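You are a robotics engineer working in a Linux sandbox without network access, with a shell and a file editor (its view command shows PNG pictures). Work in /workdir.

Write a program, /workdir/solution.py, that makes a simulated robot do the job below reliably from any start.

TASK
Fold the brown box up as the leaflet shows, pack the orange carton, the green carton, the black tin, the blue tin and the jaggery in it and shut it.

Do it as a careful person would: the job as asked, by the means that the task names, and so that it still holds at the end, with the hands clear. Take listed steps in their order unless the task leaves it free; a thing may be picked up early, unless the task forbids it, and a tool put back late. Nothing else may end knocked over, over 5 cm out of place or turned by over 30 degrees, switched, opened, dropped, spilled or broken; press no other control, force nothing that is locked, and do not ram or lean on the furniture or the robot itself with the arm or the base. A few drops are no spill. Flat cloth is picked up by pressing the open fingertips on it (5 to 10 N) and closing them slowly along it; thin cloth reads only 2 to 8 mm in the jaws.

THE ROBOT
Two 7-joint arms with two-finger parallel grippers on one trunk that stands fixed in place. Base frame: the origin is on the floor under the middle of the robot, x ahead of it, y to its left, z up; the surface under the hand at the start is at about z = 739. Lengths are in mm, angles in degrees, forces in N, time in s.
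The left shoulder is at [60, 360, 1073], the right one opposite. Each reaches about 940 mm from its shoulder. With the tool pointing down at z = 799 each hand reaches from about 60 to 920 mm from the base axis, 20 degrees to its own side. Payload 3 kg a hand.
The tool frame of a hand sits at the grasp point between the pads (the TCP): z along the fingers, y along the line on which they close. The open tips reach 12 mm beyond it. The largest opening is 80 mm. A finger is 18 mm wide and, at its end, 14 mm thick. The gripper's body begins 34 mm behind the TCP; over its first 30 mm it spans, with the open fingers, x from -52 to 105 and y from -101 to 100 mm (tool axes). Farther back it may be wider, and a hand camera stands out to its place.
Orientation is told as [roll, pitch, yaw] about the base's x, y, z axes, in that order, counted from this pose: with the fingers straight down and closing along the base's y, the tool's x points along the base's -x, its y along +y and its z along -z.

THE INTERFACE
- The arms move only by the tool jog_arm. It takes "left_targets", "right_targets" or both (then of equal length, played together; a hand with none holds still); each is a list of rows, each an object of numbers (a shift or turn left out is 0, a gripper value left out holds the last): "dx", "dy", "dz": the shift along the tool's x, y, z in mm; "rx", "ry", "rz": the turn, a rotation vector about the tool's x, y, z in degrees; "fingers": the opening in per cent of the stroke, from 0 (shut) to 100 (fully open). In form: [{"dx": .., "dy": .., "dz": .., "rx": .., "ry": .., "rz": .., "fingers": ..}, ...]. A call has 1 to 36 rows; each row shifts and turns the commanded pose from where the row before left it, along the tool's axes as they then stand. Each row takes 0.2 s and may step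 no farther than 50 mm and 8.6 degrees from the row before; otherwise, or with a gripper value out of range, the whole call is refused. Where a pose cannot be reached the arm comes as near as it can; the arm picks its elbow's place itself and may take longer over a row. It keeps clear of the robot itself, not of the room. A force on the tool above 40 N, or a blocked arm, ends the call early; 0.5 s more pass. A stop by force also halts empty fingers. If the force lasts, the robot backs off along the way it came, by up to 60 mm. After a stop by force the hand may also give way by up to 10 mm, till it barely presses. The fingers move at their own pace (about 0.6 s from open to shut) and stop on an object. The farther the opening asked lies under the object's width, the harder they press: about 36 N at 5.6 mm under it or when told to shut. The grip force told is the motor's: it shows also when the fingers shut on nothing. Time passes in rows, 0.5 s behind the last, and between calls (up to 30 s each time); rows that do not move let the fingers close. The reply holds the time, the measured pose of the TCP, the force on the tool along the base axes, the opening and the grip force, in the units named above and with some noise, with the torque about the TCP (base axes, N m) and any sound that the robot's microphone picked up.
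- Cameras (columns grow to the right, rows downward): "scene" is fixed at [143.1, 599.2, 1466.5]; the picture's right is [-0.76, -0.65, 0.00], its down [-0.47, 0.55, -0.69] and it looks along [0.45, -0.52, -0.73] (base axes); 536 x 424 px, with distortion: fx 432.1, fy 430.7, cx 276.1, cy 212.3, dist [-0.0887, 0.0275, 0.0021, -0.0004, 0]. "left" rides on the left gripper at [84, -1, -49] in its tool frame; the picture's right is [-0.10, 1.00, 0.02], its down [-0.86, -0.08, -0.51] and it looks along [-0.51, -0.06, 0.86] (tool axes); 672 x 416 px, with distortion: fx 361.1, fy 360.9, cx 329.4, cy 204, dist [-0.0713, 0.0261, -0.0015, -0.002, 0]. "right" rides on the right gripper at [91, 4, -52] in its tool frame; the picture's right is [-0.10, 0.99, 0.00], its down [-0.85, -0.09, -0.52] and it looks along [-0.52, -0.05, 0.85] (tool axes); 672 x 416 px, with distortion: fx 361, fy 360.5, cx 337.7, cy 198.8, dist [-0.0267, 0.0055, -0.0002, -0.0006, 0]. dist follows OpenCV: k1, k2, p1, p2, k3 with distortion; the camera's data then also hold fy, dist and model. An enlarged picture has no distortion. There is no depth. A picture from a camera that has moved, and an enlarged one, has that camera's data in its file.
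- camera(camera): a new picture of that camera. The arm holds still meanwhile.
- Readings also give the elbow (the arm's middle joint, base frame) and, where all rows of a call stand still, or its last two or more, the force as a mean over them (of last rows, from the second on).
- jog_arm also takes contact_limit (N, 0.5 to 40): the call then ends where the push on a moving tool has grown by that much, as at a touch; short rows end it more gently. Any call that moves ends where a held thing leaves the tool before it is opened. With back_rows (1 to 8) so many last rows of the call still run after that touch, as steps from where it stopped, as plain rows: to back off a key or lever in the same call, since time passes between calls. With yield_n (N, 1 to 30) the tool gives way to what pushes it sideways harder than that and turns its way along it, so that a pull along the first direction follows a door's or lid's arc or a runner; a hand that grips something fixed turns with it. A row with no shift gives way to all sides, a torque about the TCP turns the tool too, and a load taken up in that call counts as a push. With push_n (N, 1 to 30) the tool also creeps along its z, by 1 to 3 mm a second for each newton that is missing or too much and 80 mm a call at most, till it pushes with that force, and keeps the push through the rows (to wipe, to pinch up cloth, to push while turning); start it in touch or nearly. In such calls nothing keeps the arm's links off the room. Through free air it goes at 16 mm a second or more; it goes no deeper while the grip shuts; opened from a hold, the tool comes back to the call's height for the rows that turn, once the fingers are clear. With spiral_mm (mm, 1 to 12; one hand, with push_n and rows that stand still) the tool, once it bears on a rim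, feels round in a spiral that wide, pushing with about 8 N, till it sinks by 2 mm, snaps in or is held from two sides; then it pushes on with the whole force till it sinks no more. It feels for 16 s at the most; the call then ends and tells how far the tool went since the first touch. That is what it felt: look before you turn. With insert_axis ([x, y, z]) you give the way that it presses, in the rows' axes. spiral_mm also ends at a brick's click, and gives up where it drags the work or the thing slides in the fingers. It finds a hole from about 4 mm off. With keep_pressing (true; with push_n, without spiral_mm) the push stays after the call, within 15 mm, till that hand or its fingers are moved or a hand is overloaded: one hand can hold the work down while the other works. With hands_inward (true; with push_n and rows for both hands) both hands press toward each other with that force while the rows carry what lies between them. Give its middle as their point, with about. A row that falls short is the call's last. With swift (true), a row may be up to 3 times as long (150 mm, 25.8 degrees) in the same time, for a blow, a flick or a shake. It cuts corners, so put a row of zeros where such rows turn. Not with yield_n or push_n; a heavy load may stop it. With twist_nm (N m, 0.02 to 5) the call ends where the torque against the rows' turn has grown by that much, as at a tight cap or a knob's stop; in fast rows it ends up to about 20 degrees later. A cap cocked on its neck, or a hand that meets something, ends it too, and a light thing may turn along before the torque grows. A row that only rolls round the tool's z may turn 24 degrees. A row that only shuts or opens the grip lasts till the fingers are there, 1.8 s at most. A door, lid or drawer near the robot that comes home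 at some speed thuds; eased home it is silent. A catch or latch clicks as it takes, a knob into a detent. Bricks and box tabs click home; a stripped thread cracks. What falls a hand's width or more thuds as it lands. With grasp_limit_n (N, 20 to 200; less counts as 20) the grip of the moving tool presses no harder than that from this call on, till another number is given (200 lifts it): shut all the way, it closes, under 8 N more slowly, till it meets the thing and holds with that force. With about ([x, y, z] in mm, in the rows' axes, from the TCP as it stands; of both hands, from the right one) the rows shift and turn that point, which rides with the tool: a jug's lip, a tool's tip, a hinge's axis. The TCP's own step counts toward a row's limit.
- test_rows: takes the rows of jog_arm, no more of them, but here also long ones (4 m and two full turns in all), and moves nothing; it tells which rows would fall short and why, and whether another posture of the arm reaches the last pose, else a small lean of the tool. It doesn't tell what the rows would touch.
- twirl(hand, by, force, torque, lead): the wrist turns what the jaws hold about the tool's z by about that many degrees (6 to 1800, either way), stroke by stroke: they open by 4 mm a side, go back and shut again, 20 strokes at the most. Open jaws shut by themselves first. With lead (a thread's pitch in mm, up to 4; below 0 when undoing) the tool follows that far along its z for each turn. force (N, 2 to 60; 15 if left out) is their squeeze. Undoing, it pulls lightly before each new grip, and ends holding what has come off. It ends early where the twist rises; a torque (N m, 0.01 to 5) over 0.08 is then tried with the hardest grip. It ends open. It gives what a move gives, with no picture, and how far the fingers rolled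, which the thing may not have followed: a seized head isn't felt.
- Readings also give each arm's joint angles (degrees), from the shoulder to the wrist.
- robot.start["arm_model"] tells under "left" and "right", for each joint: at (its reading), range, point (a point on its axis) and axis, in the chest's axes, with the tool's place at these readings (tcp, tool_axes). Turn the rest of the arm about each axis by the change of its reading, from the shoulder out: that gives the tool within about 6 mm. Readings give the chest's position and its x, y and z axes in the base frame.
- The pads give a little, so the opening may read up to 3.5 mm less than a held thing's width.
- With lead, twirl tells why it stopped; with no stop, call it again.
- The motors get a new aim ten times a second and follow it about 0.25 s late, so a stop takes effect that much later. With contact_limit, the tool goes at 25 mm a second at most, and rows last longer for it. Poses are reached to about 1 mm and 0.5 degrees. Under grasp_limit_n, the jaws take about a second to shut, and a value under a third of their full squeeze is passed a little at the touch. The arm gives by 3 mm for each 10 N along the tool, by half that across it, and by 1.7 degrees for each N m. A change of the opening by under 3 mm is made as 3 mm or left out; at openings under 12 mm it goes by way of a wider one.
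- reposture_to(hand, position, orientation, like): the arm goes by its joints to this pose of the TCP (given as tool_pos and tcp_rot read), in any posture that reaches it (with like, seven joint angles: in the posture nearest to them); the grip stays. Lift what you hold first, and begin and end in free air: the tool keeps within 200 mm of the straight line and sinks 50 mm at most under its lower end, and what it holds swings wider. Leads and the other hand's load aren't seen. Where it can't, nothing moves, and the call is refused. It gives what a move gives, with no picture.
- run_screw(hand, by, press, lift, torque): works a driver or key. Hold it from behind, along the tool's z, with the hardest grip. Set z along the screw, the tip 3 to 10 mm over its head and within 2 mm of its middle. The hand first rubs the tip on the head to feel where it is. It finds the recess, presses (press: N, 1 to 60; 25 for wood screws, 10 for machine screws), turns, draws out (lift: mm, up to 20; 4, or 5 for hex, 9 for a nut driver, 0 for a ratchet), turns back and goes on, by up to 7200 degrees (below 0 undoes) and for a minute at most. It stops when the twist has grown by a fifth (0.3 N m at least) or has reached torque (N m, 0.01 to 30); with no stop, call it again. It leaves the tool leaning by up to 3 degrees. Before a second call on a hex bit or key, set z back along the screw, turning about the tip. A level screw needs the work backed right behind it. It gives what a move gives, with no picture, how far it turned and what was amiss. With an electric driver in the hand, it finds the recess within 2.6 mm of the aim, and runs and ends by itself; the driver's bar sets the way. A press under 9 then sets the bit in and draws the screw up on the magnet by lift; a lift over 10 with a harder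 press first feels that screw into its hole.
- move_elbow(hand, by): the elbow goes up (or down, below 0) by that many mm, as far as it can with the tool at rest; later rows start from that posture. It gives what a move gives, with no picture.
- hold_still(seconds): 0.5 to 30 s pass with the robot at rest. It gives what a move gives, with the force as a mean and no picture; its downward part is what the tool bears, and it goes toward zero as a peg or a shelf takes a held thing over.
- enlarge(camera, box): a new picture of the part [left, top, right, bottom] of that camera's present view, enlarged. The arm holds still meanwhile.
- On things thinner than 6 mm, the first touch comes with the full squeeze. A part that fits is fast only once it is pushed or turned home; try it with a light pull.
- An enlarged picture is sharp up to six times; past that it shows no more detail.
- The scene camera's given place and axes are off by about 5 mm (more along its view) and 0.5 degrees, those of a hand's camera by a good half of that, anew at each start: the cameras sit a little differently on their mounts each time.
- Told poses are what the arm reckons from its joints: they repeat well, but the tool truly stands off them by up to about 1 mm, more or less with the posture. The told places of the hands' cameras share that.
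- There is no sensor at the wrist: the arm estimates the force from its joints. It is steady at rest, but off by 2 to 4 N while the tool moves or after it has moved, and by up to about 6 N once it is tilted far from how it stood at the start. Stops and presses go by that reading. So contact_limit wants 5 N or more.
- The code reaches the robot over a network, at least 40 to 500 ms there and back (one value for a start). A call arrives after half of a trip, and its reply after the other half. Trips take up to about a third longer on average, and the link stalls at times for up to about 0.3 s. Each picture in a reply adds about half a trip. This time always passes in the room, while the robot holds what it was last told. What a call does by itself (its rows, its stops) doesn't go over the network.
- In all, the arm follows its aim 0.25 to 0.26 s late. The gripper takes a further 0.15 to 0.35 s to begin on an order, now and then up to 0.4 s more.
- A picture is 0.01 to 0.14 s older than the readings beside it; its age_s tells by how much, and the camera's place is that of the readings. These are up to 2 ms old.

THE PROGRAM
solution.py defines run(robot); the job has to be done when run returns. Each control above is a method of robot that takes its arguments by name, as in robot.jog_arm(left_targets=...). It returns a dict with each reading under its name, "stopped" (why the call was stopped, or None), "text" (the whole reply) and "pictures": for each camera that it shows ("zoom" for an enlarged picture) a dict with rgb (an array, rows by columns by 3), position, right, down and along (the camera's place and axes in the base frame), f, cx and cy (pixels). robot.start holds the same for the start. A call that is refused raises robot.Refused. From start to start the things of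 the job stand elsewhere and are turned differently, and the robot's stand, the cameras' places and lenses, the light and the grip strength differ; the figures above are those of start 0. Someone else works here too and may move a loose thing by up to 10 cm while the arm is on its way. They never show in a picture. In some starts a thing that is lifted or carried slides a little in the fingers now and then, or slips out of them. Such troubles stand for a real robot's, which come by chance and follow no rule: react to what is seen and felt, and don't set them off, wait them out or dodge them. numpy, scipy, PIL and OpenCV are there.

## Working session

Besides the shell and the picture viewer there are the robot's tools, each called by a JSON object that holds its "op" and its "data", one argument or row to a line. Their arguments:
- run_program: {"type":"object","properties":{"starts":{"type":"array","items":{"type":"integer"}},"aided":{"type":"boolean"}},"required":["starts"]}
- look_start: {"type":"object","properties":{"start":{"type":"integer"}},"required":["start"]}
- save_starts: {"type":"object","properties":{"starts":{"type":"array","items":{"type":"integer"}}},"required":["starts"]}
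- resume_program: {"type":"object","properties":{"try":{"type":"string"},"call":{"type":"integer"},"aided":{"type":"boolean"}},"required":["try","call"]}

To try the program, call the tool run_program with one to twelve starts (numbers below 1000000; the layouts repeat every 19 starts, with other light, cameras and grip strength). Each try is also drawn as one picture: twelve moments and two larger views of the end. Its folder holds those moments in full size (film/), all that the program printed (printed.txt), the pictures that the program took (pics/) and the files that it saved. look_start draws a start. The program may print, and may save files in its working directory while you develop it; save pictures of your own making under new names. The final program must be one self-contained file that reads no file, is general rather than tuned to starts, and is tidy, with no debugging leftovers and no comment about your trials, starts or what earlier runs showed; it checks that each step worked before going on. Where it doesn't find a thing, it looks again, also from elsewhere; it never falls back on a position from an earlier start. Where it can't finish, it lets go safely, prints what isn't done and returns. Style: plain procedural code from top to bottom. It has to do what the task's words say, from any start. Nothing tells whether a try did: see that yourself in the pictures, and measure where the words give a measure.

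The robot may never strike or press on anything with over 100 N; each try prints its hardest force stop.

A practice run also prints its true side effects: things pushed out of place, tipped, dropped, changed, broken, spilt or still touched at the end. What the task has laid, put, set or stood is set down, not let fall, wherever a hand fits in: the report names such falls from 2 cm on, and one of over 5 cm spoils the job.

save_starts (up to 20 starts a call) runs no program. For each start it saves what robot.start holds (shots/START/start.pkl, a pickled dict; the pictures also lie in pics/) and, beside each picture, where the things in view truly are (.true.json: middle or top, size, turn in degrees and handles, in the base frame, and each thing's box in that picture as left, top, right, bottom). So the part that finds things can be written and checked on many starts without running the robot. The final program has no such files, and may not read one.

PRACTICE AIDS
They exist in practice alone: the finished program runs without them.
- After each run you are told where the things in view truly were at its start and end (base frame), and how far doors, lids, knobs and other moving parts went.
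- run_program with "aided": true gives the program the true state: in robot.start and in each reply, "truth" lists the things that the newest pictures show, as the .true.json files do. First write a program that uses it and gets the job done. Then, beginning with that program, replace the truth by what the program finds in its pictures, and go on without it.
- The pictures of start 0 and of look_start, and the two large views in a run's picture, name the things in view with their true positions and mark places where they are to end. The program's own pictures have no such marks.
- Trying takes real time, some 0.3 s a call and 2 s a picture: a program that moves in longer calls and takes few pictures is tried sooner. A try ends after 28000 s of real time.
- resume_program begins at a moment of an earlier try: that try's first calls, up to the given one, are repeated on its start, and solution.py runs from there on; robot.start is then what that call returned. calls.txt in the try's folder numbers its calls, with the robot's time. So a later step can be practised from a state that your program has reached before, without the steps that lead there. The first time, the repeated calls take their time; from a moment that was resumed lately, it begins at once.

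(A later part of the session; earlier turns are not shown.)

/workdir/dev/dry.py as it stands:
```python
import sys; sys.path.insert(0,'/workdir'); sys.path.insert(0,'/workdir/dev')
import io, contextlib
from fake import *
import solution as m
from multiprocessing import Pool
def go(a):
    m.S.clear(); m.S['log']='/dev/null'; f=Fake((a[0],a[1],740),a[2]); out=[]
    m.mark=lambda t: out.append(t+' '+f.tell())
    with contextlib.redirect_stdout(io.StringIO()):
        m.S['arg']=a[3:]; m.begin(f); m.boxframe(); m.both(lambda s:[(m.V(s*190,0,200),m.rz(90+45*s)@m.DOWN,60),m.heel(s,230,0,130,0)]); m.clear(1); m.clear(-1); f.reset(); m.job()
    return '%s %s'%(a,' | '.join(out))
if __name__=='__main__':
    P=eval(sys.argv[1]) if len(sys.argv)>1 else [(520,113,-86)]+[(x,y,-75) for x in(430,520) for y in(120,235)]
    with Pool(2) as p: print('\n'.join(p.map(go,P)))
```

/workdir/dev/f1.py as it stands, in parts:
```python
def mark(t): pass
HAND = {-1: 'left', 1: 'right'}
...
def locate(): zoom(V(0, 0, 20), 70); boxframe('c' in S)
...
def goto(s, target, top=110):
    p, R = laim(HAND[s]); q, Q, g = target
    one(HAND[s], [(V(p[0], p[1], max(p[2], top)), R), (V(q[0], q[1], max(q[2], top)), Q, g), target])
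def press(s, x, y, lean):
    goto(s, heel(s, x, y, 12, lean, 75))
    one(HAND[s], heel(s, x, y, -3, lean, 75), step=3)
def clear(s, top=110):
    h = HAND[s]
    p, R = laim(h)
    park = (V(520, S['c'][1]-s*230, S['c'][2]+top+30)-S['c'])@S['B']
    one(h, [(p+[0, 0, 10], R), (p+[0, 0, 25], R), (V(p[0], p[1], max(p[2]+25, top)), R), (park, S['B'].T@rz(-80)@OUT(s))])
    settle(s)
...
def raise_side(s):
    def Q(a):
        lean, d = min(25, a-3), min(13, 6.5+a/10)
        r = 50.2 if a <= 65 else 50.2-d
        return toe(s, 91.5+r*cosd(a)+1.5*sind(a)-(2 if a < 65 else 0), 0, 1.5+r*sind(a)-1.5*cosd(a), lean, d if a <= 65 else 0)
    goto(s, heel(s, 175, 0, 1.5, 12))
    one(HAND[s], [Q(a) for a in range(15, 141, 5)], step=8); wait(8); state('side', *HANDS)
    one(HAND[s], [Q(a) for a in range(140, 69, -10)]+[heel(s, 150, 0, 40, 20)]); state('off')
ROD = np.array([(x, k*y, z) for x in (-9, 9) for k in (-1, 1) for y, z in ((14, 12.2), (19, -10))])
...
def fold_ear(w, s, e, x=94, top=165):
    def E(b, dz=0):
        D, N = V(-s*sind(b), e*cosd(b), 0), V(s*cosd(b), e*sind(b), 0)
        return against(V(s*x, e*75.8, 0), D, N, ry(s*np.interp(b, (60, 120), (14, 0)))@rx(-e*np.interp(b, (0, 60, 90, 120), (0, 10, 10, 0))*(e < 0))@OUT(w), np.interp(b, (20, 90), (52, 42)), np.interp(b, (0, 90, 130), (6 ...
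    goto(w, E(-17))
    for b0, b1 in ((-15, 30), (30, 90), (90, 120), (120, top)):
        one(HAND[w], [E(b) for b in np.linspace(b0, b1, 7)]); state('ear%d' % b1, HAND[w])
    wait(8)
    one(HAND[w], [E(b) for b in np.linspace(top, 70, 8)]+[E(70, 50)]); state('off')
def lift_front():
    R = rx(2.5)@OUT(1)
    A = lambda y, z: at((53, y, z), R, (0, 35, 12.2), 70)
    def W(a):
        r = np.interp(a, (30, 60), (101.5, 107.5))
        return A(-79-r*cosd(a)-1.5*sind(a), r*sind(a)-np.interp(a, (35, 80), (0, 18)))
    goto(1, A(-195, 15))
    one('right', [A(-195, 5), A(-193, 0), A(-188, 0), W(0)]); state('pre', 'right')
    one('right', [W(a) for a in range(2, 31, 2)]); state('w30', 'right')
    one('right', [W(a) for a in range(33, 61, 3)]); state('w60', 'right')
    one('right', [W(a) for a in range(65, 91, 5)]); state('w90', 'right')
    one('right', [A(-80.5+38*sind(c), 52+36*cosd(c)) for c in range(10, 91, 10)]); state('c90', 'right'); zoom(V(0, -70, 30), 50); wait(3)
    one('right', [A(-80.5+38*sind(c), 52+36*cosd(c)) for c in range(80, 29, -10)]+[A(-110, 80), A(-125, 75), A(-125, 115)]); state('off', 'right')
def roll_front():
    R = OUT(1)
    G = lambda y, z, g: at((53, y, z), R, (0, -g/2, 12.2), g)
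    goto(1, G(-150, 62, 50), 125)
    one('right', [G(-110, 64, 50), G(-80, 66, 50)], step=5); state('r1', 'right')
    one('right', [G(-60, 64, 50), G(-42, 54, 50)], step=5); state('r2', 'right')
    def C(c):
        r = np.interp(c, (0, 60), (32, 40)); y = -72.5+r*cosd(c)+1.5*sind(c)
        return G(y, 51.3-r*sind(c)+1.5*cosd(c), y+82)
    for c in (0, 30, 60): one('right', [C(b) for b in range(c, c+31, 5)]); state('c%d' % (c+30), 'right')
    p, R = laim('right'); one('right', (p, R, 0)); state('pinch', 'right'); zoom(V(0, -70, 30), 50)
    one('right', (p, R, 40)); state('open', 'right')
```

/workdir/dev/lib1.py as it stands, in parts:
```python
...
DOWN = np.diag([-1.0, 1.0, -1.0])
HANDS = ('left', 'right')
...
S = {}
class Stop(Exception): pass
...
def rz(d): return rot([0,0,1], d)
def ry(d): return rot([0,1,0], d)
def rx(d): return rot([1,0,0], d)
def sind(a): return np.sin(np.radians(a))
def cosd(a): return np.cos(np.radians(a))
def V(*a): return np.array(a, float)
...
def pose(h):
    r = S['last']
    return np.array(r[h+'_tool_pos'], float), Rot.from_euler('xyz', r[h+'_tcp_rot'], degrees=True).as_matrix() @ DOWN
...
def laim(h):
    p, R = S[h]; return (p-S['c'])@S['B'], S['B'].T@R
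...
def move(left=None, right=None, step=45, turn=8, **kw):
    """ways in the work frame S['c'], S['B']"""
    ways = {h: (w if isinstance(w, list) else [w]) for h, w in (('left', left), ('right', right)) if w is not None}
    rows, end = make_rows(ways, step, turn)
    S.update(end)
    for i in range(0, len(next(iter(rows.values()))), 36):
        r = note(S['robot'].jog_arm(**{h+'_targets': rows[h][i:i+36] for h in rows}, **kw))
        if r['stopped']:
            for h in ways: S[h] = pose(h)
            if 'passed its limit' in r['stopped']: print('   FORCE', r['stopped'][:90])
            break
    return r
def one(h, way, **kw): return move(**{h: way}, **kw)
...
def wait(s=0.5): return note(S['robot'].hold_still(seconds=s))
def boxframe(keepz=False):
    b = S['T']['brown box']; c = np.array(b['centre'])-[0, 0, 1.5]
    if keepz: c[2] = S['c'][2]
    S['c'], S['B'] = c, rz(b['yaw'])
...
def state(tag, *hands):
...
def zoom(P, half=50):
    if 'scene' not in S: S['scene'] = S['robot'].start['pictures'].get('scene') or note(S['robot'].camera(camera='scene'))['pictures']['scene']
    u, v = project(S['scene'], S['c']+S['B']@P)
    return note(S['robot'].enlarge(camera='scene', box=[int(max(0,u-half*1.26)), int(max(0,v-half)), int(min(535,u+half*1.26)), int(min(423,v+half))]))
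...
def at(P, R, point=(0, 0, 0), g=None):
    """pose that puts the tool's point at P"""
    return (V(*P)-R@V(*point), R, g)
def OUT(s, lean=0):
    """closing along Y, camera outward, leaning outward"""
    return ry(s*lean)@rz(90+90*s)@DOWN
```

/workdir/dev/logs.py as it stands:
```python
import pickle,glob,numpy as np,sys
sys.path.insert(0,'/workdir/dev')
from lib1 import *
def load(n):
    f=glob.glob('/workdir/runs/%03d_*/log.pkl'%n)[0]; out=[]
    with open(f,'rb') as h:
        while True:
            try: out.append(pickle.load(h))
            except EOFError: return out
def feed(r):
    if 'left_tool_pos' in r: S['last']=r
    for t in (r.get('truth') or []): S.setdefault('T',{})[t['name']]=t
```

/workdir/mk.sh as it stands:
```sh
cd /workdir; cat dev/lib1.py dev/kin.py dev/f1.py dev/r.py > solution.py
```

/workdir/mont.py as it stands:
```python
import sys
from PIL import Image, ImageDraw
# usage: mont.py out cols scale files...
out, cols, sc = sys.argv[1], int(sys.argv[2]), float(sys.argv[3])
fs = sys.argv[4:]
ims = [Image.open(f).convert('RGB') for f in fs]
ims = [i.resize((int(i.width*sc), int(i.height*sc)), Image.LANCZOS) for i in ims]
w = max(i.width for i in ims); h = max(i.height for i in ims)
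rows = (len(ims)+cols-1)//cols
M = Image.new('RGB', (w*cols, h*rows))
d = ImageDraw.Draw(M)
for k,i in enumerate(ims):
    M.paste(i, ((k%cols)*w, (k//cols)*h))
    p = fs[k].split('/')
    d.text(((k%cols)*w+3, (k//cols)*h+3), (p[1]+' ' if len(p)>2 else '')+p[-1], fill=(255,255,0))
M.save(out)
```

```bash
cd /workdir; python - <<'E'
import sys; sys.path.insert(0,'dev')
from logs import *
L=load(42)
for i in (30,31,32,33,36,39,42,44,45,46,47,49):
    r=L[i]; print(i,round(r['clock'],1),r['left_tool_pos'],r['left_tcp_rot'],r['left_ft_force'],r['left_torque'],r['left_opening'])
print(L[47]['stopped'])
E
python mont.py /tmp/m.png 3 0.8 $(ls runs/042_start16/pics/*zoom.png | tail -5)
```

```text
30 184.2 [608.3, 159.2, 755.8] [0.1, -17.9, -86.1] [-3.4, 2.9, 15.5] [0.03, 0.2, 0.07] 75.2
31 187.3 [608.3, 159.1, 755.8] [0.1, -17.8, -86.1] [-3.4, 2.8, 14.9] [0.04, 0.16, 0.09] 75.2
32 188.7 [609.9, 159.5, 755.9] [0.1, -17.9, -85.9] [-0.2, 1.7, 14.3] [0.0, 0.02, 0.11] 74.9
33 193.0 [610.1, 159.5, 755.8] [0.1, -17.9, -85.8] [0.3, 1.4, 14.7] [0.03, 0.04, 0.15] 74.9
36 199.8 [610.1, 159.5, 755.8] [0.1, -17.9, -85.9] [0.3, 1.4, 15.0] [0.05, 0.04, 0.12] 74.9
39 206.1 [609.9, 159.4, 755.8] [0.1, -17.9, -85.9] [0.2, 1.9, 14.1] [0.04, 0.06, 0.09] 74.9
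42 211.6 [609.8, 159.4, 755.8] [0.1, -17.9, -85.9] [-0.4, 1.8, 14.9] [0.06, 0.09, 0.08] 74.9
44 216.2 [609.8, 159.4, 755.8] [0.1, -17.9, -85.9] [0.5, 1.4, 14.1] [0.05, 0.11, 0.08] 74.9
45 218.1 [609.8, 159.4, 755.8] [0.1, -17.9, -85.9] [0.0, 1.4, 14.6] [0.06, 0.08, 0.09] 74.9
46 220.1 [609.8, 159.4, 755.8] [0.1, -17.9, -85.9] [0.2, 1.4, 14.5] [0.07, 0.13, 0.08] 74.9
47 221.2 [608.9, 159.5, 756.1] [0.0, -17.9, -86.0] [0.8, 0.0, 2.4] [0.04, 0.18, -0.08] 74.9
49 222.6 [609.0, 159.5, 756.2] [0.1, -17.9, -86.1] [0.8, -0.2, 2.3] [0.04, 0.18, -0.07] 74.9
stopped in row 1 (left hand): the force on the tool passed its limit at 40 N (the readings are from after the stop); the commanded pose is now the measured one
```

View /tmp/m.png

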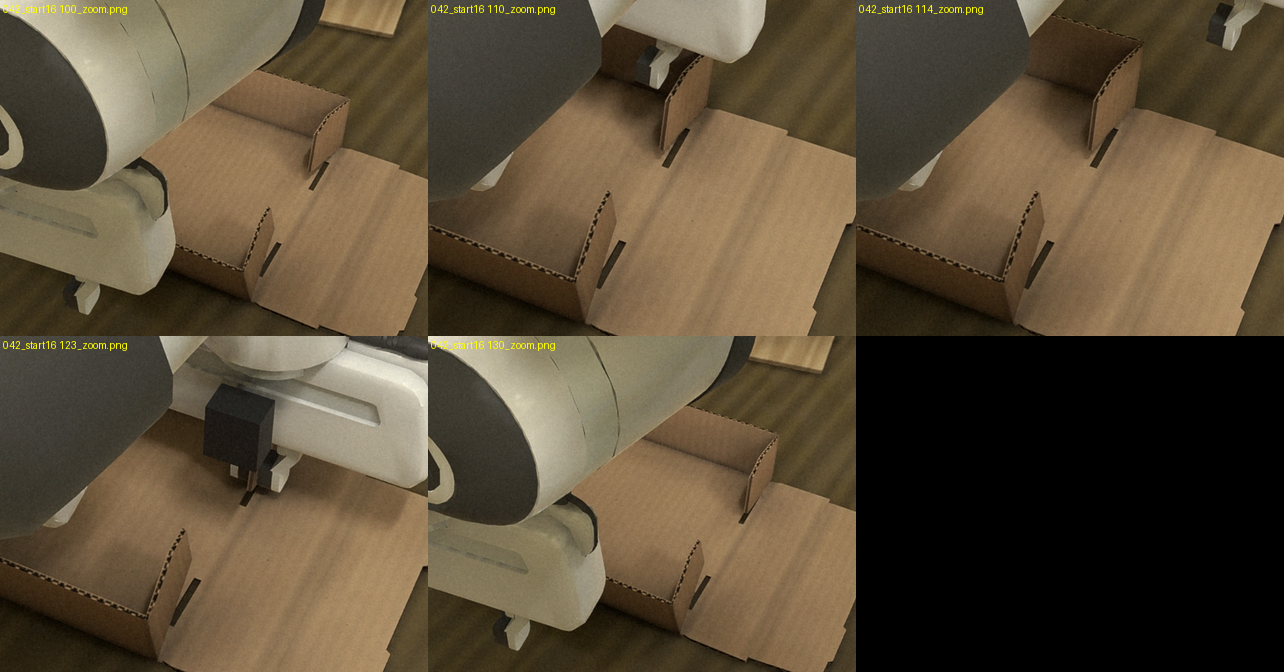

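```bash
cd /workdir; python - <<'E'
s=open('dev/f1.py').read()
s=s.replace("A = lambda y, z: at((53, y, z), R, (0, 35, 12.2), 70)","A = lambda y, z, x=53: at((x, y, z), R, (0, 35, 12.2), 70)")
s=s.replace("np.interp(a, (35, 80), (0, 18)))","np.interp(a, (35, 80), (0, 18)), np.interp(a, (55, 85), (3, 53)))")
s=s.replace("A(-195, 15)","A(-195, 15, 3)").replace("[A(-195, 5), A(-193, 0), A(-188, 0), W(0)]","[A(-195, 5, 3), A(-190, 0, 3), A(-185, 0, 3), W(0)]").replace("(101.5, 107.5)","(98, 105)")
s=s.replace("""    for c in (0, 30, 60): one('right', [C(b) for b in range(c, c+31, 5)]); state('c%d' % (c+30), 'right')
""","""    for c in (0, 30, 60):
        one('right', [C(b) for b in range(c, c+31, 5)]); state('c%d' % (c+30), 'right')
        if c == 0: clear(-1)
""")
open('dev/f1.py','w').write(s)
E
cat > dev/r.py <<'E'
def job():
    boxframe(); locate()
    press(-1, 45, 90, 18); lift_front(); mark('lift'); zoom(V(0, -70, 30), 50); roll_front(); mark('roll')
    clear(1); locate(); state('end')
E
sh mk.sh; OMP_NUM_THREADS=1 python dev/dry.py "[(520,113,-86)]+[(x,y,w) for w in (-76,) for x,y in((435,205),(500,205))]"; sed -n '68,76p' runs/042_start16/calls.txt | cut -c1-100
```

```text
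(520, 113, -86) lift gap   9(5,7) lim 29l4 | roll gap  40(5,6) lim 29l4
(435, 205, -76) lift gap -13(5,7) lim 25l4 | roll gap  18(5,6) lim 25l4
(500, 205, -76) lift gap  -2(5,7) lim 30l4 | roll gap  28(5,6) lim 30l4
68 175.6 s jog_arm
69 176.8 s reposture_to
70 179.5 s jog_arm
71 180.3 s reposture_to
72 180.4 s enlarge
73 182.6 s jog_arm
74 184.2 s jog_arm
75 187.3 s jog_arm
76 188.7 s jog_arm
```

```bash
cd /workdir; python - <<'E'
s=open('dev/f1.py').read()
s=s.replace("(55, 85), (3, 53)","(35, 70), (3, 53)").replace("goto(1, A(-195, 15, 3))","goto(1, A(-195, 40)); one('right', A(-195, 30, 3))")
open('dev/f1.py','w').write(s)
E
sh mk.sh; OMP_NUM_THREADS=1 python dev/dry.py "[(520,113,-86)]+[(x,y,w) for w in (-76,) for x,y in((435,205),(500,205))]"
```

```text
(520, 113, -86) lift gap  19(5,7) lim 29l4 | roll gap  40(5,6) lim 29l4
(435, 205, -76) lift gap   1(5,7) lim 25l4 | roll gap  18(5,6) lim 25l4
(500, 205, -76) lift gap   9(5,7) lim 30l4 | roll gap  28(5,6) lim 30l4
```

{"op": "resume_program", "data": {
  "try": "042_start16",
  "call": 72,
  "aided": true
}}

```text
start 16: the program ran to its end; ended at 231 s after 29 calls; force stops 0; side effects: none; picture: runs/043_start16/film.png
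truly, at the start (base frame, mm): brown box middle [518.0, 111.0, 740.0], turned -86.0 degrees; orange carton middle [744.0, -231.0, 756.0], turned 180.0 degrees; brown box inside top [520.0, 111.0, 742.0], turned -86.0 degrees; green carton middle [721.0, -153.0, 756.0], turned 133.0 degrees; black tin middle [598.0, -153.0, 756.0], turned 74.0 degrees; blue tin middle [646.0, -273.0, 756.0], turned 70.0 degrees; jaggery middle [525.0, -240.0, 757.0], turned -138.0 degrees; yellow towel middle [407.0, -579.0, 759.0], its own corners [[430.0, -688.0, 739.0], [479.0, -633.0, 753.0], [352.0, -453.0, 739.0], [437.0, -653.0, 782.0]], 18% lying open; remedy board middle [633.0, -220.0, 742.0], turned -79.0 degrees; brown box front wall middle [414.0, 103.0, 740.0], turned to -0.0 degrees (shut 90.0, open 0.0); brown box back wall middle [622.0, 118.0, 740.0], turned to -0.0 degrees (shut 90.0, open 0.0); brown box right side middle [527.0, -5.0, 740.0], turned to 0.0 degrees (shut 90.0, open 0.0); brown box left side middle [510.0, 227.0, 740.0], turned to 0.0 degrees (shut 90.0, open 0.0); brown box wall top middle [386.0, 101.0, 740.0], turned to -0.0 degrees (shut 90.0, open 0.0); brown box right front ear middle [422.0, -13.0, 740.0], turned to -0.0 degrees (shut 90.0, open 0.0); brown box left front ear middle [405.0, 220.0, 740.0], turned to -0.0 degrees (shut 90.0, open 0.0)
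truly, at the end (base frame, mm): brown box middle [521.0, 112.0, 740.0], turned -86.0 degrees; brown box inside top [522.0, 112.0, 742.0], turned -86.0 degrees; black tin middle [598.0, -153.0, 756.0], turned 74.0 degrees; jaggery middle [525.0, -240.0, 757.0], turned -138.0 degrees; brown box right side middle [527.0, 14.0, 764.0], turned to 74.8 degrees (shut 90.0, open 0.0); brown box left side middle [514.0, 210.0, 764.0], turned to 74.7 degrees (shut 90.0, open 0.0); brown box left back ear middle [618.0, 218.0, 764.0], turned to -1.2 degrees (shut 90.0, open 0.0); brown box right front ear middle [450.0, 38.0, 772.0], turned to 89.7 degrees (shut 90.0, open 0.0); remedy board middle [633.0, -220.0, 742.0], turned -79.0 degrees; brown box right back ear middle [631.0, 21.0, 764.0], turned to -1.2 degrees (shut 90.0, open 0.0); brown box left front ear middle [444.0, 177.0, 772.0], turned to 97.0 degrees (shut 90.0, open 0.0); brown box left lid wing middle [720.0, 232.0, 740.0], turned to 0.0 degrees (shut 90.0, open 0.0); brown box front wall middle [417.0, 105.0, 740.0], turned to 0.3 degrees (shut 90.0, open 0.0); brown box back wall middle [625.0, 119.0, 740.0], turned to -0.0 degrees (shut 90.0, open 0.0); brown box right lid wing middle [734.0, 20.0, 741.0], turned to 1.3 degrees (shut 90.0, open 0.0); brown box wall top middle [388.0, 104.0, 740.0], turned to -0.3 degrees (shut 90.0, open 0.0)
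truly, parts that move: brown box front wall turns from 90 (shut) to 0 (open) degrees: -0 at the start, -0.2 to 0.3 on the way, 0.3 at the end; brown box back wall turns from 90 (shut) to 0 (open) degrees: -0 at the start, -0 to 0.7 on the way, -0 at the end; brown box right side turns from 90 (shut) to 0 (open) degrees: 0 at the start, 0 to 89.3 on the way, 74.8 at the end; brown box left side turns from 90 (shut) to 0 (open) degrees: 0 at the start, 0 to 88.5 on the way, 74.7 at the end; brown box wall top turns from 90 (shut) to 0 (open) degrees: -0 at the start, -0.3 to -0 on the way, -0.3 at the end; brown box right front ear turns from 90 (shut) to 0 (open) degrees: -0 at the start, -1.2 to 162.5 on the way, 89.7 at the end; brown box left front ear turns from 90 (shut) to 0 (open) degrees: -0 at the start, -1.2 to 163.7 on the way, 97 at the end; brown box right back ear turns from 90 (shut) to 0 (open) degrees: -1.2 at the start, -1.2 to -1.2 on the way, -1.2 at the end
7 pre: r(3.6,-145.7,14.2)F(1,-8,2)g71.4 box(0,3,1)y-86t0 RS=75 LS=75 LBE=-1 RFE=96 LFE=97 RBE=-1
8 w30: r(3.9,-130.4,63.6)F(0,-0,-1)g70.3 box(0,4,1)y-86t0
9 w60: r(38.7,-98.9,95.2)F(0,-1,0)g70.3
10 w90: r(53.1,-46.3,101.1)F(-1,-1,1)g70.3
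11 c90: r(52.8,-8.4,66.4)F(0,-0,1)g70.3
14 off: r(52.9,-91.2,129.1)F(-0,2,-0)g70.3
17 r1: r(53.9,-105.7,78.8)F(-0,-1,1)g50.2
18 r2: r(53.0,-67.9,66.9)F(-1,-0,0)g50.2
19 c30: r(53.3,-62.2,47.5)F(-0,1,2)g42.2
22 c60: r(53.4,-66.8,30.2)F(-0,1,1)g30.4 box(0,3,1)y-86t0
23 c90: r(53.8,-77.0,24.1)F(1,0,1)g11.4 RFE=90
24 pinch: r(53.6,-77.2,24.1)F(1,0,1)g2.7 box(1,-0,1)y-86t0
26 open: r(53.6,-77.2,24.1)F(1,0,1)g39.9
29 end: box(0,0,1)y-86t0
```

```bash
cd /workdir; python - <<'E'
s=open('dev/f1.py').read()
a=s.index("def lift_front"); b=s.index("def roll_front")
s=s[:a]+'''def about(o, T, pose): return (V(*o)+T@(pose[0]-V(*o)), T@pose[1], *pose[2:])
def crease_front():
    R = rz(-90)@DOWN
    G = lambda side, g: about((91.5, 0, 1.5), ry(90-side), at((91.5, -42, 9), R, (0, 0, 12.2), g))
    p, Q = laim('right'); one('right', (p, rz(-135)@DOWN))
    goto(1, G(80, 40)); one('right', G(80, 0)); one('right', G(90, 0)); state('grip', 'right')
    for a in (15, 30, 42):
        one('right', [about((0, -79, 1.5), rx(b), G(90, 0)) for b in (a-8, a-4, a)]); state('p%d' % a, 'right'); print(S['last']['right_torque'])
    zoom(V(0, -70, 30), 50); wait(5); state('held')
    one('right', [about((0, -79, 1.5), rx(b), G(90, 0)) for b in range(42, -1, -7)]); one('right', G(90, 40)); state('down')
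    clear(1)
def lift_front():
    def A(y, z, roll, d=0, x=53): return at((x, y, z), rx(roll)@OUT(1), (0, 25, 12.2-d), 50)
    def W(a):
        r = np.interp(a, (40, 70), (103, 106))
        return A(-79-r*cosd(a)-1.5*sind(a), r*sind(a), np.interp(a, (50, 90), (18, 5)), np.clip((r*sind(a)-6)/0.95, 0, 15))
    goto(1, A(-205, 6, 18))
    one('right', W(10), step=5); state('pre', 'right')
    one('right', [W(a) for a in range(12, 31, 2)]); state('w30', 'right')
    one('right', [W(a) for a in range(33, 61, 3)]); state('w60', 'right')
    one('right', [W(a) for a in range(65, 91, 5)]); state('w90', 'right')
    one('right', [A(-80.5+38*sind(c), 52+36*cosd(c), 5) for c in range(10, 91, 10)]); state('c90', 'right'); zoom(V(0, -70, 30), 50); wait(3)
    one('right', [A(-80.5+38*sind(c), 52+36*cosd(c), 5) for c in range(80, 29, -10)]+[A(-110, 80, 5), A(-125, 75, 5), A(-125, 115, 5)]); state('off', 'right')
'''+s[b:]
open('dev/f1.py','w').write(s)
E
cat > dev/r.py <<'E'
def job():
    boxframe(); locate(); crease_front(); mark('crease'); locate(); state('free')
    press(-1, 45, 90, 18); lift_front(); mark('lift'); zoom(V(0, -70, 30), 50); roll_front(); mark('roll')
    clear(1); locate(); state('end')
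E
sh mk.sh; OMP_NUM_THREADS=1 python dev/dry.py "[(520,113,-86)]+[(x,y,w) for w in (-76,) for x,y in((435,110),(435,205),(500,205))]"
```

```text
(520, 113, -86) crease gap 155(5,7) lim 29l4 | lift gap  39(5,8) lim 29l4 | roll gap  40(5,6) lim 29l4
(435, 110, -76) crease gap 153(5,7) lim 29l4 | lift gap  42(8,8) lim 22r4 | roll gap  49(8,8) lim 26r4
(435, 205, -76) crease gap 138(5,7) lim 30l4 | lift gap  13(5,6) lim 25l4 | roll gap  18(5,6) lim 25l4
(500, 205, -76) crease gap 138(5,7) lim 30l4 | lift gap  27(5,6) lim 30l4 | roll gap  28(5,6) lim 30l4
```

{"op": "resume_program", "data": {
  "try": "042_start16",
  "call": 72,
  "aided": true
}}

```text
start 16: the program ran to its end; ended at 252 s after 42 calls; force stops 3, the hardest at 54 N; side effects: none; picture: runs/044_start16/film.png
truly, at the start (base frame, mm): brown box middle [518.0, 111.0, 740.0], turned -86.0 degrees; orange carton middle [744.0, -231.0, 756.0], turned 180.0 degrees; brown box inside top [520.0, 111.0, 742.0], turned -86.0 degrees; green carton middle [721.0, -153.0, 756.0], turned 133.0 degrees; black tin middle [598.0, -153.0, 756.0], turned 74.0 degrees; blue tin middle [646.0, -273.0, 756.0], turned 70.0 degrees; jaggery middle [525.0, -240.0, 757.0], turned -138.0 degrees; yellow towel middle [407.0, -579.0, 759.0], its own corners [[430.0, -688.0, 739.0], [479.0, -633.0, 753.0], [352.0, -453.0, 739.0], [437.0, -653.0, 782.0]], 18% lying open; remedy board middle [633.0, -220.0, 742.0], turned -79.0 degrees; brown box front wall middle [414.0, 103.0, 740.0], turned to -0.0 degrees (shut 90.0, open 0.0); brown box back wall middle [622.0, 118.0, 740.0], turned to -0.0 degrees (shut 90.0, open 0.0); brown box right side middle [527.0, -5.0, 740.0], turned to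 0.0 degrees (shut 90.0, open 0.0); brown box left side middle [510.0, 227.0, 740.0], turned to 0.0 degrees (shut 90.0, open 0.0); brown box wall top middle [386.0, 101.0, 740.0], turned to -0.0 degrees (shut 90.0, open 0.0); brown box right front ear middle [422.0, -13.0, 740.0], turned to -0.0 degrees (shut 90.0, open 0.0); brown box left front ear middle [405.0, 220.0, 740.0], turned to -0.0 degrees (shut 90.0, open 0.0)
truly, at the end (base frame, mm): brown box middle [573.0, 46.0, 740.0], turned -66.0 degrees; brown box inside top [574.0, 46.0, 742.0], turned -66.0 degrees; black tin middle [598.0, -153.0, 756.0], turned 74.0 degrees; jaggery middle [525.0, -240.0, 757.0], turned -138.0 degrees; brown box right front ear middle [535.0, -47.0, 771.0], turned to 96.3 degrees (shut 90.0, open 0.0); brown box inner wall middle [476.0, 1.0, 813.0], turned to 1.4 degrees (shut 90.0, open 0.0); brown box wall top middle [475.0, 1.0, 785.0], turned to 33.9 degrees (shut 90.0, open 0.0); brown box right side middle [613.0, -43.0, 765.0], turned to 77.3 degrees (shut 90.0, open 0.0); brown box front wall middle [488.0, 7.0, 761.0], turned to 55.8 degrees (shut 90.0, open 0.0); remedy board middle [633.0, -220.0, 742.0], turned -79.0 degrees; brown box left back ear middle [627.0, 177.0, 764.0], turned to -1.2 degrees (shut 90.0, open 0.0); brown box left front ear middle [479.0, 78.0, 771.0], turned to 97.3 degrees (shut 90.0, open 0.0); brown box left side middle [533.0, 134.0, 765.0], turned to 77.1 degrees (shut 90.0, open 0.0); brown box right back ear middle [708.0, 0.0, 764.0], turned to -1.2 degrees (shut 90.0, open 0.0); brown box left lid wing middle [717.0, 228.0, 740.0], turned to 0.0 degrees (shut 90.0, open 0.0); brown box back wall middle [668.0, 89.0, 740.0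], turned to 0.1 degrees (shut 90.0, open 0.0)
truly, parts that move: brown box front wall turns from 90 (shut) to 0 (open) degrees: -0 at the start, -0 to 99.5 on the way, 55.8 at the end; brown box back wall turns from 90 (shut) to 0 (open) degrees: -0 at the start, -1.9 to 0.4 on the way, 0.1 at the end; brown box right side turns from 90 (shut) to 0 (open) degrees: 0 at the start, 0 to 90 on the way, 77.3 at the end; brown box left side turns from 90 (shut) to 0 (open) degrees: 0 at the start, 0 to 79.1 on the way, 77.1 at the end; brown box wall top turns from 90 (shut) to 0 (open) degrees: -0 at the start, -0.2 to 64 on the way, 33.9 at the end; brown box right front ear turns from 90 (shut) to 0 (open) degrees: -0 at the start, -0 to 143.3 on the way, 96.3 at the end; brown box left front ear turns from 90 (shut) to 0 (open) degrees: -0 at the start, -0 to 133.2 on the way, 97.3 at the end; brown box left back ear turns from 90 (shut) to 0 (open) degrees: -1.2 at the start, -1.2 to -1.2 on the way, -1.2 at the end
6 grip: r(92.7,-41.8,22.3)F(0,-0,1)g2.7 box(2,1,1)y-86t0 RS=90 LS=75 LBE=-1 RFE=96 LFE=97 RBE=-1 RW=1
7 p15: r(92.3,-48.5,31.1)F(0,1,3)g2.7 box(1,-2,21)y-86t14 FW=14 BW=-2 WT=1
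[0.07, 0.2, -0.11]
8 p30: r(91.6,-57.1,37.9)F(-0,2,2)g2.7 box(0,-10,39)y-86t29 FW=28
[-0.13, 0.38, -0.15]
9 p42: r(92.5,-64.7,42.0)F(0,1,3)g2.7 box(2,-18,53)y-86t41 RFE=95 LFE=96 FW=40
[0.25, 0.27, 0.02]
11 held: box(2,-18,53)y-86t40
13 down: box(1,-0,1)y-86t0 RS=80 FW=20 BW=0
16 free: box(0,0,1)y-86t0
20 pre: r(53.4,-156.2,25.0)F(-1,-1,1)g49.8 box(0,1,1)y-86t0 FW=15 WT=0
21 w30: r(53.5,-143.7,56.3)F(-0,0,-1)g49.8 FW=29 WT=2 IW=2
22 w60: r(53.2,-108.5,94.5)F(-0,-1,-1)g50.2 box(0,1,2)y-86t0 FW=53 WT=6 IW=6
23 w90: r(53.1,-55.6,105.3)F(-0,-1,1)g50.2 box(1,1,1)y-86t0 FW=85
24 c90: r(52.9,-17.1,75.0)F(4,-2,19)g49.8 RS=79 LS=78 RFE=133 LFE=124 FW=96 WT=57 IW=14
27 off: r(52.9,-101.6,128.8)F(-0,-0,-0)g49.8 LS=79 RFE=96 LFE=97 FW=53 WT=32 IW=2
30 r1: r(53.4,-106.0,77.4)F(0,-3,0)g49.4 RS=78 RFE=100 LFE=101 FW=92 WT=36
31 r2: r(53.0,-70.7,71.0)F(3,-17,14)g47.5 box(1,7,1)y-84t0 RS=76 LS=74 RFE=143 LFE=133 FW=100 WT=58 IW=9
   FORCE stopped in row 6 (right hand): the force on the tool passed its limit at 45 N (the reading
32 c30: r(51.6,-61.5,72.0)F(1,-3,8)g42.6 box(-0,12,1)y-83t0 RS=74 RFE=132 LFE=131 FW=98 IW=8 STOP
   FORCE stopped in row 2 (right hand): the force on the tool passed its limit at 54 N (the reading
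35 c60: r(51.2,-56.4,72.5)F(-2,1,7)g39.1 box(-2,17,1)y-82t0 RS=75 LS=75 RFE=126 LFE=126 FW=96 WT=60 IW=9 STOP
   FORCE stopped in row 2 (right hand): the force on the tool passed its limit at 47 N (the reading
36 c90: r(50.6,-53.9,71.2)F(0,-2,5)g31.9 box(-2,15,1)y-82t0 RS=77 LS=77 RFE=128 LFE=127 WT=62 STOP
37 pinch: r(50.7,-52.9,72.4)F(0,1,6)g0.0 box(-2,2,1)y-82t0 RFE=123 LFE=124 FW=94 WT=64 IW=10
39 open: r(50.4,-51.6,74.9)F(1,-1,3)g39.9 box(-3,24,1)y-81t0 RFE=116 LFE=116 FW=95 WT=58 IW=7
42 end: box(0,0,2)y-66t0 RFE=96 LFE=97 FW=56 WT=34 IW=1
```

```bash
cd /workdir; python - <<'E'
s=open('dev/f1.py').read()
s=s.replace("lean, d = min(25, a-3), min","lean, d = np.interp(a, (15, 28, 90, 140), (12, 25, 25, 15)), min")
s=s.replace("""    one(HAND[s], [Q(a) for a in range(15, 141, 5)], step=8); wait(8); state('side', *HANDS)
    one(HAND[s], [Q(a) for a in range(140, 69, -10)]""","""    one(HAND[s], [Q(a) for a in range(15, 141, 5)], step=8); state('side', HAND[s])
    for a in (150, 160): one(HAND[s], [Q(a-5), Q(a)], step=8); state('side', HAND[s])
    zoom(V(s*70, 0, 10), 50); wait(8); state('side', *HANDS)
    one(HAND[s], [Q(a) for a in range(160, 69, -10)]""")
open('dev/f1.py','w').write(s)
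s=open('dev/lib1.py').read()
s=s.replace("print('   FORCE', r['stopped'][:90])","print('   FORCE', r['stopped'][:90]); raise Stop()")
open('dev/lib1.py','w').write(s)
E
cat > dev/r.py <<'E'
def job():
    boxframe(); clear(1); clear(-1); locate()
    press(-1, 45, 0, 15); raise_side(1); clear(1); clear(-1); locate(); mark('r')
    press(1, 45, 20, 15); raise_side(-1); clear(-1); clear(1); locate(); mark('l')
    press(-1, 108, 200, 15)
    for s in (-1, 1):
        fold_ear(1, s, -1, 91.5, 160); mark('F%d'%s)
    clear(1); clear(-1); locate(); state('ears')
E
sh mk.sh; OMP_NUM_THREADS=1 python dev/dry.py "[(520,113,-86)]+[(x,y,w) for w in (-76,) for x,y in((435,110),(435,205),(500,205))]"
```

```text
(520, 113, -86) r gap  22(8,8) lim 29l4 | l gap  22(8,8) lim 26l4 | F-1 gap  30(5,7) lim 29l4 | F1 gap  63(5,8) lim 30r4
(435, 110, -76) r gap  22(8,8) lim 16l4 | l gap  22(8,8) lim  6l4 | F-1 gap  37(5,7) lim 29l4 | F1 gap  66(5,8) lim 20r6
(435, 205, -76) r gap  22(8,8) lim 13l4 | l gap  22(8,8) lim  6l4 | F-1 gap   3(2,5) lim 30l4 | F1 gap  60(2,6) lim 34r4
(500, 205, -76) r gap  22(8,8) lim 22l4 | l gap  22(8,8) lim 16l4 | F-1 gap  29(5,7) lim 30l4 | F1 gap  64(5,8) lim 41r6
```

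{"op": "resume_program", "data": {
  "try": "035_start16",
  "call": 24,
  "aided": true
}}

```text
start 16: the program ran to its end; ended at 143 s after 38 calls; force stops 1, the hardest at 73 N; side effects: remedy box left dust is still touched; picture: runs/045_start16/film.png
truly, at the start (base frame, mm): brown box middle [518.0, 111.0, 740.0], turned -86.0 degrees; orange carton middle [744.0, -231.0, 756.0], turned 180.0 degrees; brown box inside top [520.0, 111.0, 742.0], turned -86.0 degrees; green carton middle [721.0, -153.0, 756.0], turned 133.0 degrees; black tin middle [598.0, -153.0, 756.0], turned 74.0 degrees; blue tin middle [646.0, -273.0, 756.0], turned 70.0 degrees; jaggery middle [525.0, -240.0, 757.0], turned -138.0 degrees; yellow towel middle [407.0, -579.0, 759.0], its own corners [[430.0, -688.0, 739.0], [479.0, -633.0, 753.0], [352.0, -453.0, 739.0], [437.0, -653.0, 782.0]], 18% lying open; remedy board middle [633.0, -220.0, 742.0], turned -79.0 degrees; brown box front wall middle [414.0, 103.0, 740.0], turned to -0.0 degrees (shut 90.0, open 0.0); brown box back wall middle [622.0, 118.0, 740.0], turned to -0.0 degrees (shut 90.0, open 0.0); brown box right side middle [527.0, -5.0, 740.0], turned to 0.0 degrees (shut 90.0, open 0.0); brown box left side middle [510.0, 227.0, 740.0], turned to 0.0 degrees (shut 90.0, open 0.0); brown box wall top middle [386.0, 101.0, 740.0], turned to -0.0 degrees (shut 90.0, open 0.0); brown box right front ear middle [422.0, -13.0, 740.0], turned to -0.0 degrees (shut 90.0, open 0.0); brown box left front ear middle [405.0, 220.0, 740.0], turned to -0.0 degrees (shut 90.0, open 0.0)
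truly, at the end (base frame, mm): brown box middle [524.0, 109.0, 740.0], turned -85.0 degrees; brown box inside top [525.0, 109.0, 742.0], turned -85.0 degrees; brown box left lid wing middle [719.0, 234.0, 740.0], turned to -0.0 degrees (shut 90.0, open 0.0); brown box left front ear middle [412.0, 209.0, 762.0], turned to -28.6 degrees (shut 90.0, open 0.0); brown box left back ear middle [612.0, 228.0, 763.0], turned to -32.1 degrees (shut 90.0, open 0.0); brown box lid middle [726.0, 128.0, 740.0], turned to 0.6 degrees (shut 90.0, open 0.0); brown box left side middle [515.0, 204.0, 765.0], turned to 80.8 degrees (shut 90.0, open 0.0); brown box back wall middle [627.0, 119.0, 740.0], turned to -0.8 degrees (shut 90.0, open 0.0); brown box lid flap middle [820.0, 137.0, 740.0], turned to 0.0 degrees (shut 90.0, open 0.0); brown box wall top middle [391.0, 97.0, 740.0], turned to -0.0 degrees (shut 90.0, open 0.0); brown box front wall middle [420.0, 99.0, 740.0], turned to 0.5 degrees (shut 90.0, open 0.0); brown box inner wall middle [364.0, 94.0, 741.0], turned to -0.0 degrees (shut 90.0, open 0.0); brown box right lid wing middle [739.0, 22.0, 741.0], turned to 1.3 degrees (shut 90.0, open 0.0); brown box right back ear middle [633.0, 14.0, 766.0], turned to -28.1 degrees (shut 90.0, open 0.0); brown box right front ear middle [432.0, -5.0, 765.0], turned to -28.1 degrees (shut 90.0, open 0.0); brown box right side middle [532.0, 18.0, 766.0], turned to 90.6 degrees (shut 90.0, open 0.0)
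truly, parts that move: brown box front wall turns from 90 (shut) to 0 (open) degrees: -0 at the start, -0 to 0.8 on the way, 0.5 at the end; brown box back wall turns from 90 (shut) to 0 (open) degrees: -0 at the start, -0.8 to -0 on the way, -0.8 at the end; brown box right side turns from 90 (shut) to 0 (open) degrees: 0 at the start, 0 to 153.3 on the way, 90.6 at the end; brown box left side turns from 90 (shut) to 0 (open) degrees: 0 at the start, 0 to 155 on the way, 80.8 at the end; brown box wall top turns from 90 (shut) to 0 (open) degrees: -0 at the start, -0 to -0 on the way, -0 at the end; brown box right front ear turns from 90 (shut) to 0 (open) degrees: -0 at the start, -54.1 to -0 on the way, -28.1 at the end; brown box left front ear turns from 90 (shut) to 0 (open) degrees: -0 at the start, -59.7 to 0.1 on the way, -28.6 at the end; brown box left back ear turns from 90 (shut) to 0 (open) degrees: 0.1 at the start, -59.7 to 0.1 on the way, -32.1 at the end
10 side: r(77.4,0.0,37.8)F(6,-0,3)g59.7 box(0,0,1)y-86t0 LS=16 RS=136 RBE=-2 RFE=-2 LW=1 RW=1
11 side: r(74.5,0.2,34.8)F(9,-5,11)g59.7 RS=142 RBE=-13 RFE=-13
12 side: r(72.3,0.2,31.8)F(9,-5,15)g59.7 box(0,1,1)y-86t0 RS=147 RBE=-28 RFE=-28
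14 side: l(-40.3,0.9,17.0)F(-5,-3,15)g74.9 r(70.2,0.3,28.8)F(5,-2,8)g59.7 RS=153 RBE=-54 RFE=-54
15 off: RS=91 RBE=-28 RFE=-28
24 side: l(-77.9,0.2,38.1)F(-7,1,4)g60.0 box(0,0,1)y-86t0 LS=136 LBE=-2 LFE=-2
25 side: l(-74.9,0.3,35.0)F(-8,-1,11)g60.0 LS=142 LBE=-14 LFE=-14
26 side: l(-72.3,0.2,31.6)F(-10,-3,19)g60.0 LS=148 LBE=-29 LFE=-29
28 side: l(-70.3,0.2,28.1)F(-5,2,7)g60.0 r(39.9,21.2,16.8)F(2,-1,15)g75.2 LS=155 LBE=-60 LFE=-60
29 off: LS=92 LBE=-32 LFE=-32
   FORCE stopped in row 12 (right hand): the force on the tool passed its limit at 73 N (the readin
38 stopped: box(3,4,1)y-85t0 LS=81 LFE=-29 LW=0 BW=-1 LID=1 STOP
```

```bash
cd /workdir; python - <<'E'
s=open('dev/f1.py').read()
s=s.replace("goto(w, E(-17))","goto(w, E(-52))").replace("((-15, 30), (30, 90), (90, 120), (120, top))","((-45, 30), (30, 90), (90, top))").replace("np.linspace(b0, b1, 7)","np.linspace(b0, b1, 10)")
s=s.replace("(0, 90, 130), (6, 8, 17)","(0, 90, 130), (7, 8, 12)")
s=s.replace("(V(q[0], q[1], max(q[2], top)), Q, g), target])","(V(q[0], q[1], max(q[2], top)), Q, g)]); one(HAND[s], target, step=15)")
s=s.replace("goto(1, G(80, 40)); one('right', G(80, 0)); one('right', G(90, 0))","goto(1, G(90, 40)); one('right', G(90, 0))")
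s=s.replace("for a in (15, 30, 42):\n        one('right', [about((0, -79, 1.5), rx(b), G(90, 0)) for b in (a-8, a-4, a)]); state('p%d' % a, 'right'); print(S['last']['right_torque'])\n    zoom(V(0, -70, 30), 50); wait(5)","one('right', [about((0, -79, 1.5), rx(b), G(90, 0)) for b in range(6, 43, 6)]); wait(5)")
s=s.replace("""    one('right', W(10), step=5); state('pre', 'right')
    one('right', [W(a) for a in range(12, 31, 2)]); state('w30', 'right')
    one('right', [W(a) for a in range(33, 61, 3)]); state('w60', 'right')
    one('right', [W(a) for a in range(65, 91, 5)]); state""","""    one('right', [W(a) for a in range(10, 91, 4)], step=8); state""")
open('dev/f1.py','w').write(s)
E
cat > dev/r.py <<'E'
def job():
    boxframe(); locate()
    press(-1, 108, 200, 15)
    for s in (-1, 1):
        fold_ear(1, s, -1, 91.5, 155); mark('F%d'%s)
    clear(1); clear(-1); locate(); state('ears')
    crease_front(); mark('crease'); locate(); state('free')
    press(-1, 45, 90, 18); lift_front(); mark('lift'); zoom(V(0, -70, 30), 50); roll_front(); mark('roll')
    clear(1); locate(); state('end')
E
sh mk.sh; sed -n '55,62p' runs/045_start16/calls.txt
```

```text
55 130.9 s reposture_to
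56 134.0 s jog_arm
57 135.6 s reposture_to
58 135.7 s enlarge
59 138.2 s jog_arm
60 139.9 s jog_arm
61 143.1 s jog_arm
62 143.2 s enlarge
```

{"op": "resume_program", "data": {
  "try": "045_start16",
  "call": 58,
  "aided": true
}}

```text
start 16: the program ran to its end; ended at 266 s after 61 calls; force stops 0; side effects: none; picture: runs/046_start16/film.png
truly, at the start (base frame, mm): brown box middle [518.0, 111.0, 740.0], turned -86.0 degrees; orange carton middle [744.0, -231.0, 756.0], turned 180.0 degrees; brown box inside top [520.0, 111.0, 742.0], turned -86.0 degrees; green carton middle [721.0, -153.0, 756.0], turned 133.0 degrees; black tin middle [598.0, -153.0, 756.0], turned 74.0 degrees; blue tin middle [646.0, -273.0, 756.0], turned 70.0 degrees; jaggery middle [525.0, -240.0, 757.0], turned -138.0 degrees; yellow towel middle [407.0, -579.0, 759.0], its own corners [[430.0, -688.0, 739.0], [479.0, -633.0, 753.0], [352.0, -453.0, 739.0], [437.0, -653.0, 782.0]], 18% lying open; remedy board middle [633.0, -220.0, 742.0], turned -79.0 degrees; brown box front wall middle [414.0, 103.0, 740.0], turned to -0.0 degrees (shut 90.0, open 0.0); brown box back wall middle [622.0, 118.0, 740.0], turned to -0.0 degrees (shut 90.0, open 0.0); brown box right side middle [527.0, -5.0, 740.0], turned to 0.0 degrees (shut 90.0, open 0.0); brown box left side middle [510.0, 227.0, 740.0], turned to 0.0 degrees (shut 90.0, open 0.0); brown box wall top middle [386.0, 101.0, 740.0], turned to -0.0 degrees (shut 90.0, open 0.0); brown box right front ear middle [422.0, -13.0, 740.0], turned to -0.0 degrees (shut 90.0, open 0.0); brown box left front ear middle [405.0, 220.0, 740.0], turned to -0.0 degrees (shut 90.0, open 0.0)
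truly, at the end (base frame, mm): brown box middle [529.0, 82.0, 740.0], turned -81.0 degrees; brown box inside top [531.0, 82.0, 742.0], turned -81.0 degrees; black tin middle [598.0, -153.0, 756.0], turned 74.0 degrees; jaggery middle [525.0, -240.0, 757.0], turned -138.0 degrees; brown box right side middle [544.0, -8.0, 765.0], turned to 90.0 degrees (shut 90.0, open 0.0); brown box right front ear middle [464.0, 8.0, 765.0], turned to 88.7 degrees (shut 90.0, open 0.0); brown box left back ear middle [611.0, 203.0, 765.0], turned to -32.0 degrees (shut 90.0, open 0.0); brown box right back ear middle [645.0, -6.0, 765.0], turned to -28.1 degrees (shut 90.0, open 0.0); remedy board middle [633.0, -220.0, 742.0], turned -79.0 degrees; brown box left side middle [515.0, 172.0, 765.0], turned to 90.3 degrees (shut 90.0, open 0.0); brown box inner wall middle [443.0, 68.0, 800.0], turned to 37.2 degrees (shut 90.0, open 0.0); brown box wall top middle [422.0, 65.0, 783.0], turned to 56.9 degrees (shut 90.0, open 0.0); brown box front wall middle [436.0, 67.0, 760.0], turned to 51.7 degrees (shut 90.0, open 0.0); brown box left front ear middle [444.0, 131.0, 765.0], turned to 89.4 degrees (shut 90.0, open 0.0); brown box left lid wing middle [716.0, 219.0, 740.0], turned to 0.0 degrees (shut 90.0, open 0.0); brown box back wall middle [632.0, 98.0, 740.0], turned to 0.2 degrees (shut 90.0, open 0.0)
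truly, parts that move: brown box front wall turns from 90 (shut) to 0 (open) degrees: -0 at the start, -0 to 90.6 on the way, 51.7 at the end; brown box back wall turns from 90 (shut) to 0 (open) degrees: -0 at the start, -2.1 to 0.2 on the way, 0.2 at the end; brown box right side turns from 90 (shut) to 0 (open) degrees: 0 at the start, 0 to 153.3 on the way, 90 at the end; brown box left side turns from 90 (shut) to 0 (open) degrees: 0 at the start, 0 to 155 on the way, 90.3 at the end; brown box wall top turns from 90 (shut) to 0 (open) degrees: -0 at the start, -0 to 97.7 on the way, 56.9 at the end; brown box right front ear turns from 90 (shut) to 0 (open) degrees: -0 at the start, -54.1 to 152.4 on the way, 88.7 at the end; brown box left front ear turns from 90 (shut) to 0 (open) degrees: -0 at the start, -59.7 to 155.7 on the way, 89.4 at the end; brown box left back ear turns from 90 (shut) to 0 (open) degrees: 0.1 at the start, -59.7 to 0.1 on the way, -32 at the end
8 ear30: r(-83.0,-128.0,23.3)F(-1,-1,1)g0.0 box(0,0,1)y-86t0 LS=91 RS=91 LBE=-32 RFE=-28 LFE=29 RBE=-28 RW=1
9 ear90: r(-51.8,-94.5,24.5)F(-2,-3,1)g0.0 box(2,3,1)y-85t0 LS=92 LFE=93
10 ear155: r(-58.3,-44.6,24.2)F(2,0,2)g0.0 box(3,3,1)y-85t0 LS=84 LFE=156
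12 off: box(2,3,1)y-85t0 LS=83 LFE=92
15 ear30: r(82.4,-128.2,23.3)F(1,-0,-1)g0.0 box(1,2,1)y-85t0 RFE=31
16 ear90: r(50.6,-93.9,24.1)F(1,-2,1)g0.0 RS=92 RFE=90
17 ear155: r(57.2,-44.5,24.3)F(0,-1,2)g0.0 box(1,4,1)y-85t0 RS=88 RFE=152
19 off: RS=85 RFE=90
24 ears: box(0,0,1)y-85t0
28 grip: r(91.3,-41.9,20.8)F(1,-1,1)g2.7 RS=90
30 held: box(0,-20,53)y-85t40 RFE=89 LFE=91 BW=-2 FW=40 WT=1
32 down: box(-0,-1,1)y-85t0 BW=0 FW=19
35 free: box(0,0,1)y-85t0
41 w90: r(53.1,-55.9,105.4)F(1,-1,1)g50.2 box(1,1,1)y-85t0 FW=85 WT=6 IW=6
42 c90: r(53.2,-18.6,69.2)F(2,-0,6)g49.8 LS=88 RFE=92 LFE=98 FW=91 WT=79 IW=10
45 off: r(53.2,-102.3,128.9)F(-1,1,1)g49.8 RFE=90 LFE=92 FW=50 WT=44 IW=2
49 r1: r(52.5,-106.5,77.7)F(1,-1,1)g49.8 FW=86 WT=52
50 r2: r(52.8,-68.3,66.6)F(-1,-1,2)g49.8 LFE=94 FW=90 WT=81 IW=8
51 c30: r(52.6,-61.4,49.2)F(0,0,5)g41.4 LS=90 LFE=92 FW=89 WT=98 IW=18
54 c60: r(52.5,-66.7,31.3)F(-1,-1,1)g30.4 box(1,-1,1)y-85t0 LFE=91 FW=90 IW=49 STOP
55 c90: r(52.3,-72.4,29.5)F(0,5,11)g20.5 LFE=90 FW=89 WT=92 IW=69
56 pinch: r(52.3,-72.6,29.5)F(0,5,11)g20.1 IW=70
58 open: r(52.3,-72.6,29.9)F(1,0,1)g40.3 box(1,-3,1)y-86t0 FW=88 WT=85 IW=62
61 end: box(0,0,2)y-81t0 RFE=89 LFE=89 FW=52 WT=57 IW=37
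```

```bash
cd /workdir; python - <<'E'
import sys; sys.path.insert(0,'dev')
from logs import *
L=load(46)
for i in (54,55,56,58):
    r=L[i]; print(i,round(r['clock'],1),r['right_tcp_rot'],r['right_torque'],r['right_opening'],r['right_finger_force'],r['stopped'])
print(L[56]['text'][:200])
for t in L[57]['truth']:
    if t['name'] in('brown box inner wall','brown box wall top','brown box'): print({k:v for k,v in t.items() if k!='box'})
E
python mont.py /tmp/m.png 2 1 $(ls runs/046_start16/pics/*zoom.png | tail -4)
```

```text
54 258.2 [-0.3, 0.1, 95.0] [0.03, -0.16, 0.1] 30.4 3.2 stopped in row 7 (right hand): the held thing left the tool; the commanded pose is now the measured one
55 260.2 [-1.6, -0.2, 94.8] [-0.01, -0.65, 0.01] 20.5 27.8 None
56 261.0 [-1.6, -0.2, 94.8] [-0.04, -0.65, -0.01] 20.1 27.9 None
58 262.9 [-1.6, -0.3, 94.8] [-0.04, -0.1, -0.04] 40.3 0.7 None
clock: 261.0
left_tool_pos: [519.6, 341.3, 878.6]
left_tcp_rot: [0.1, 0.2, -79.8]
left_ft_force: [-0.1, 0.4, 1.2]
left_mean force: [-0.05, 0.28, 1.26]
left_torque: [0.16, -0.05, -0.13]
left_opening: 7
{'name': 'brown box', 'centre': [521.0, 110.0, 740.0], 'size': [183.0, 158.0, 3.0], 'yaw': -85.0, 'tilt': 0, 'foot_top_z': [739.0, 742.0]}
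{'name': 'brown box inner wall', 'centre': [456.0, 105.0, 767.0], 'handles': [[462.0, 105.0, 751.0]], 'moves': 'turns', 'axis': [-0.08, 1.0, 0.0], 'pivot': [448.0, 104.0, 790.0], 'now': 69.7, 'shut_open': [90.0, 0.0]}
{'name': 'brown box wall top', 'centre': [445.0, 104.0, 790.0], 'moves': 'turns', 'axis': [-0.08, 1.0, 0.0], 'pivot': [441.0, 103.0, 790.0], 'now': 91.7, 'shut_open': [90.0, 0.0]}
```

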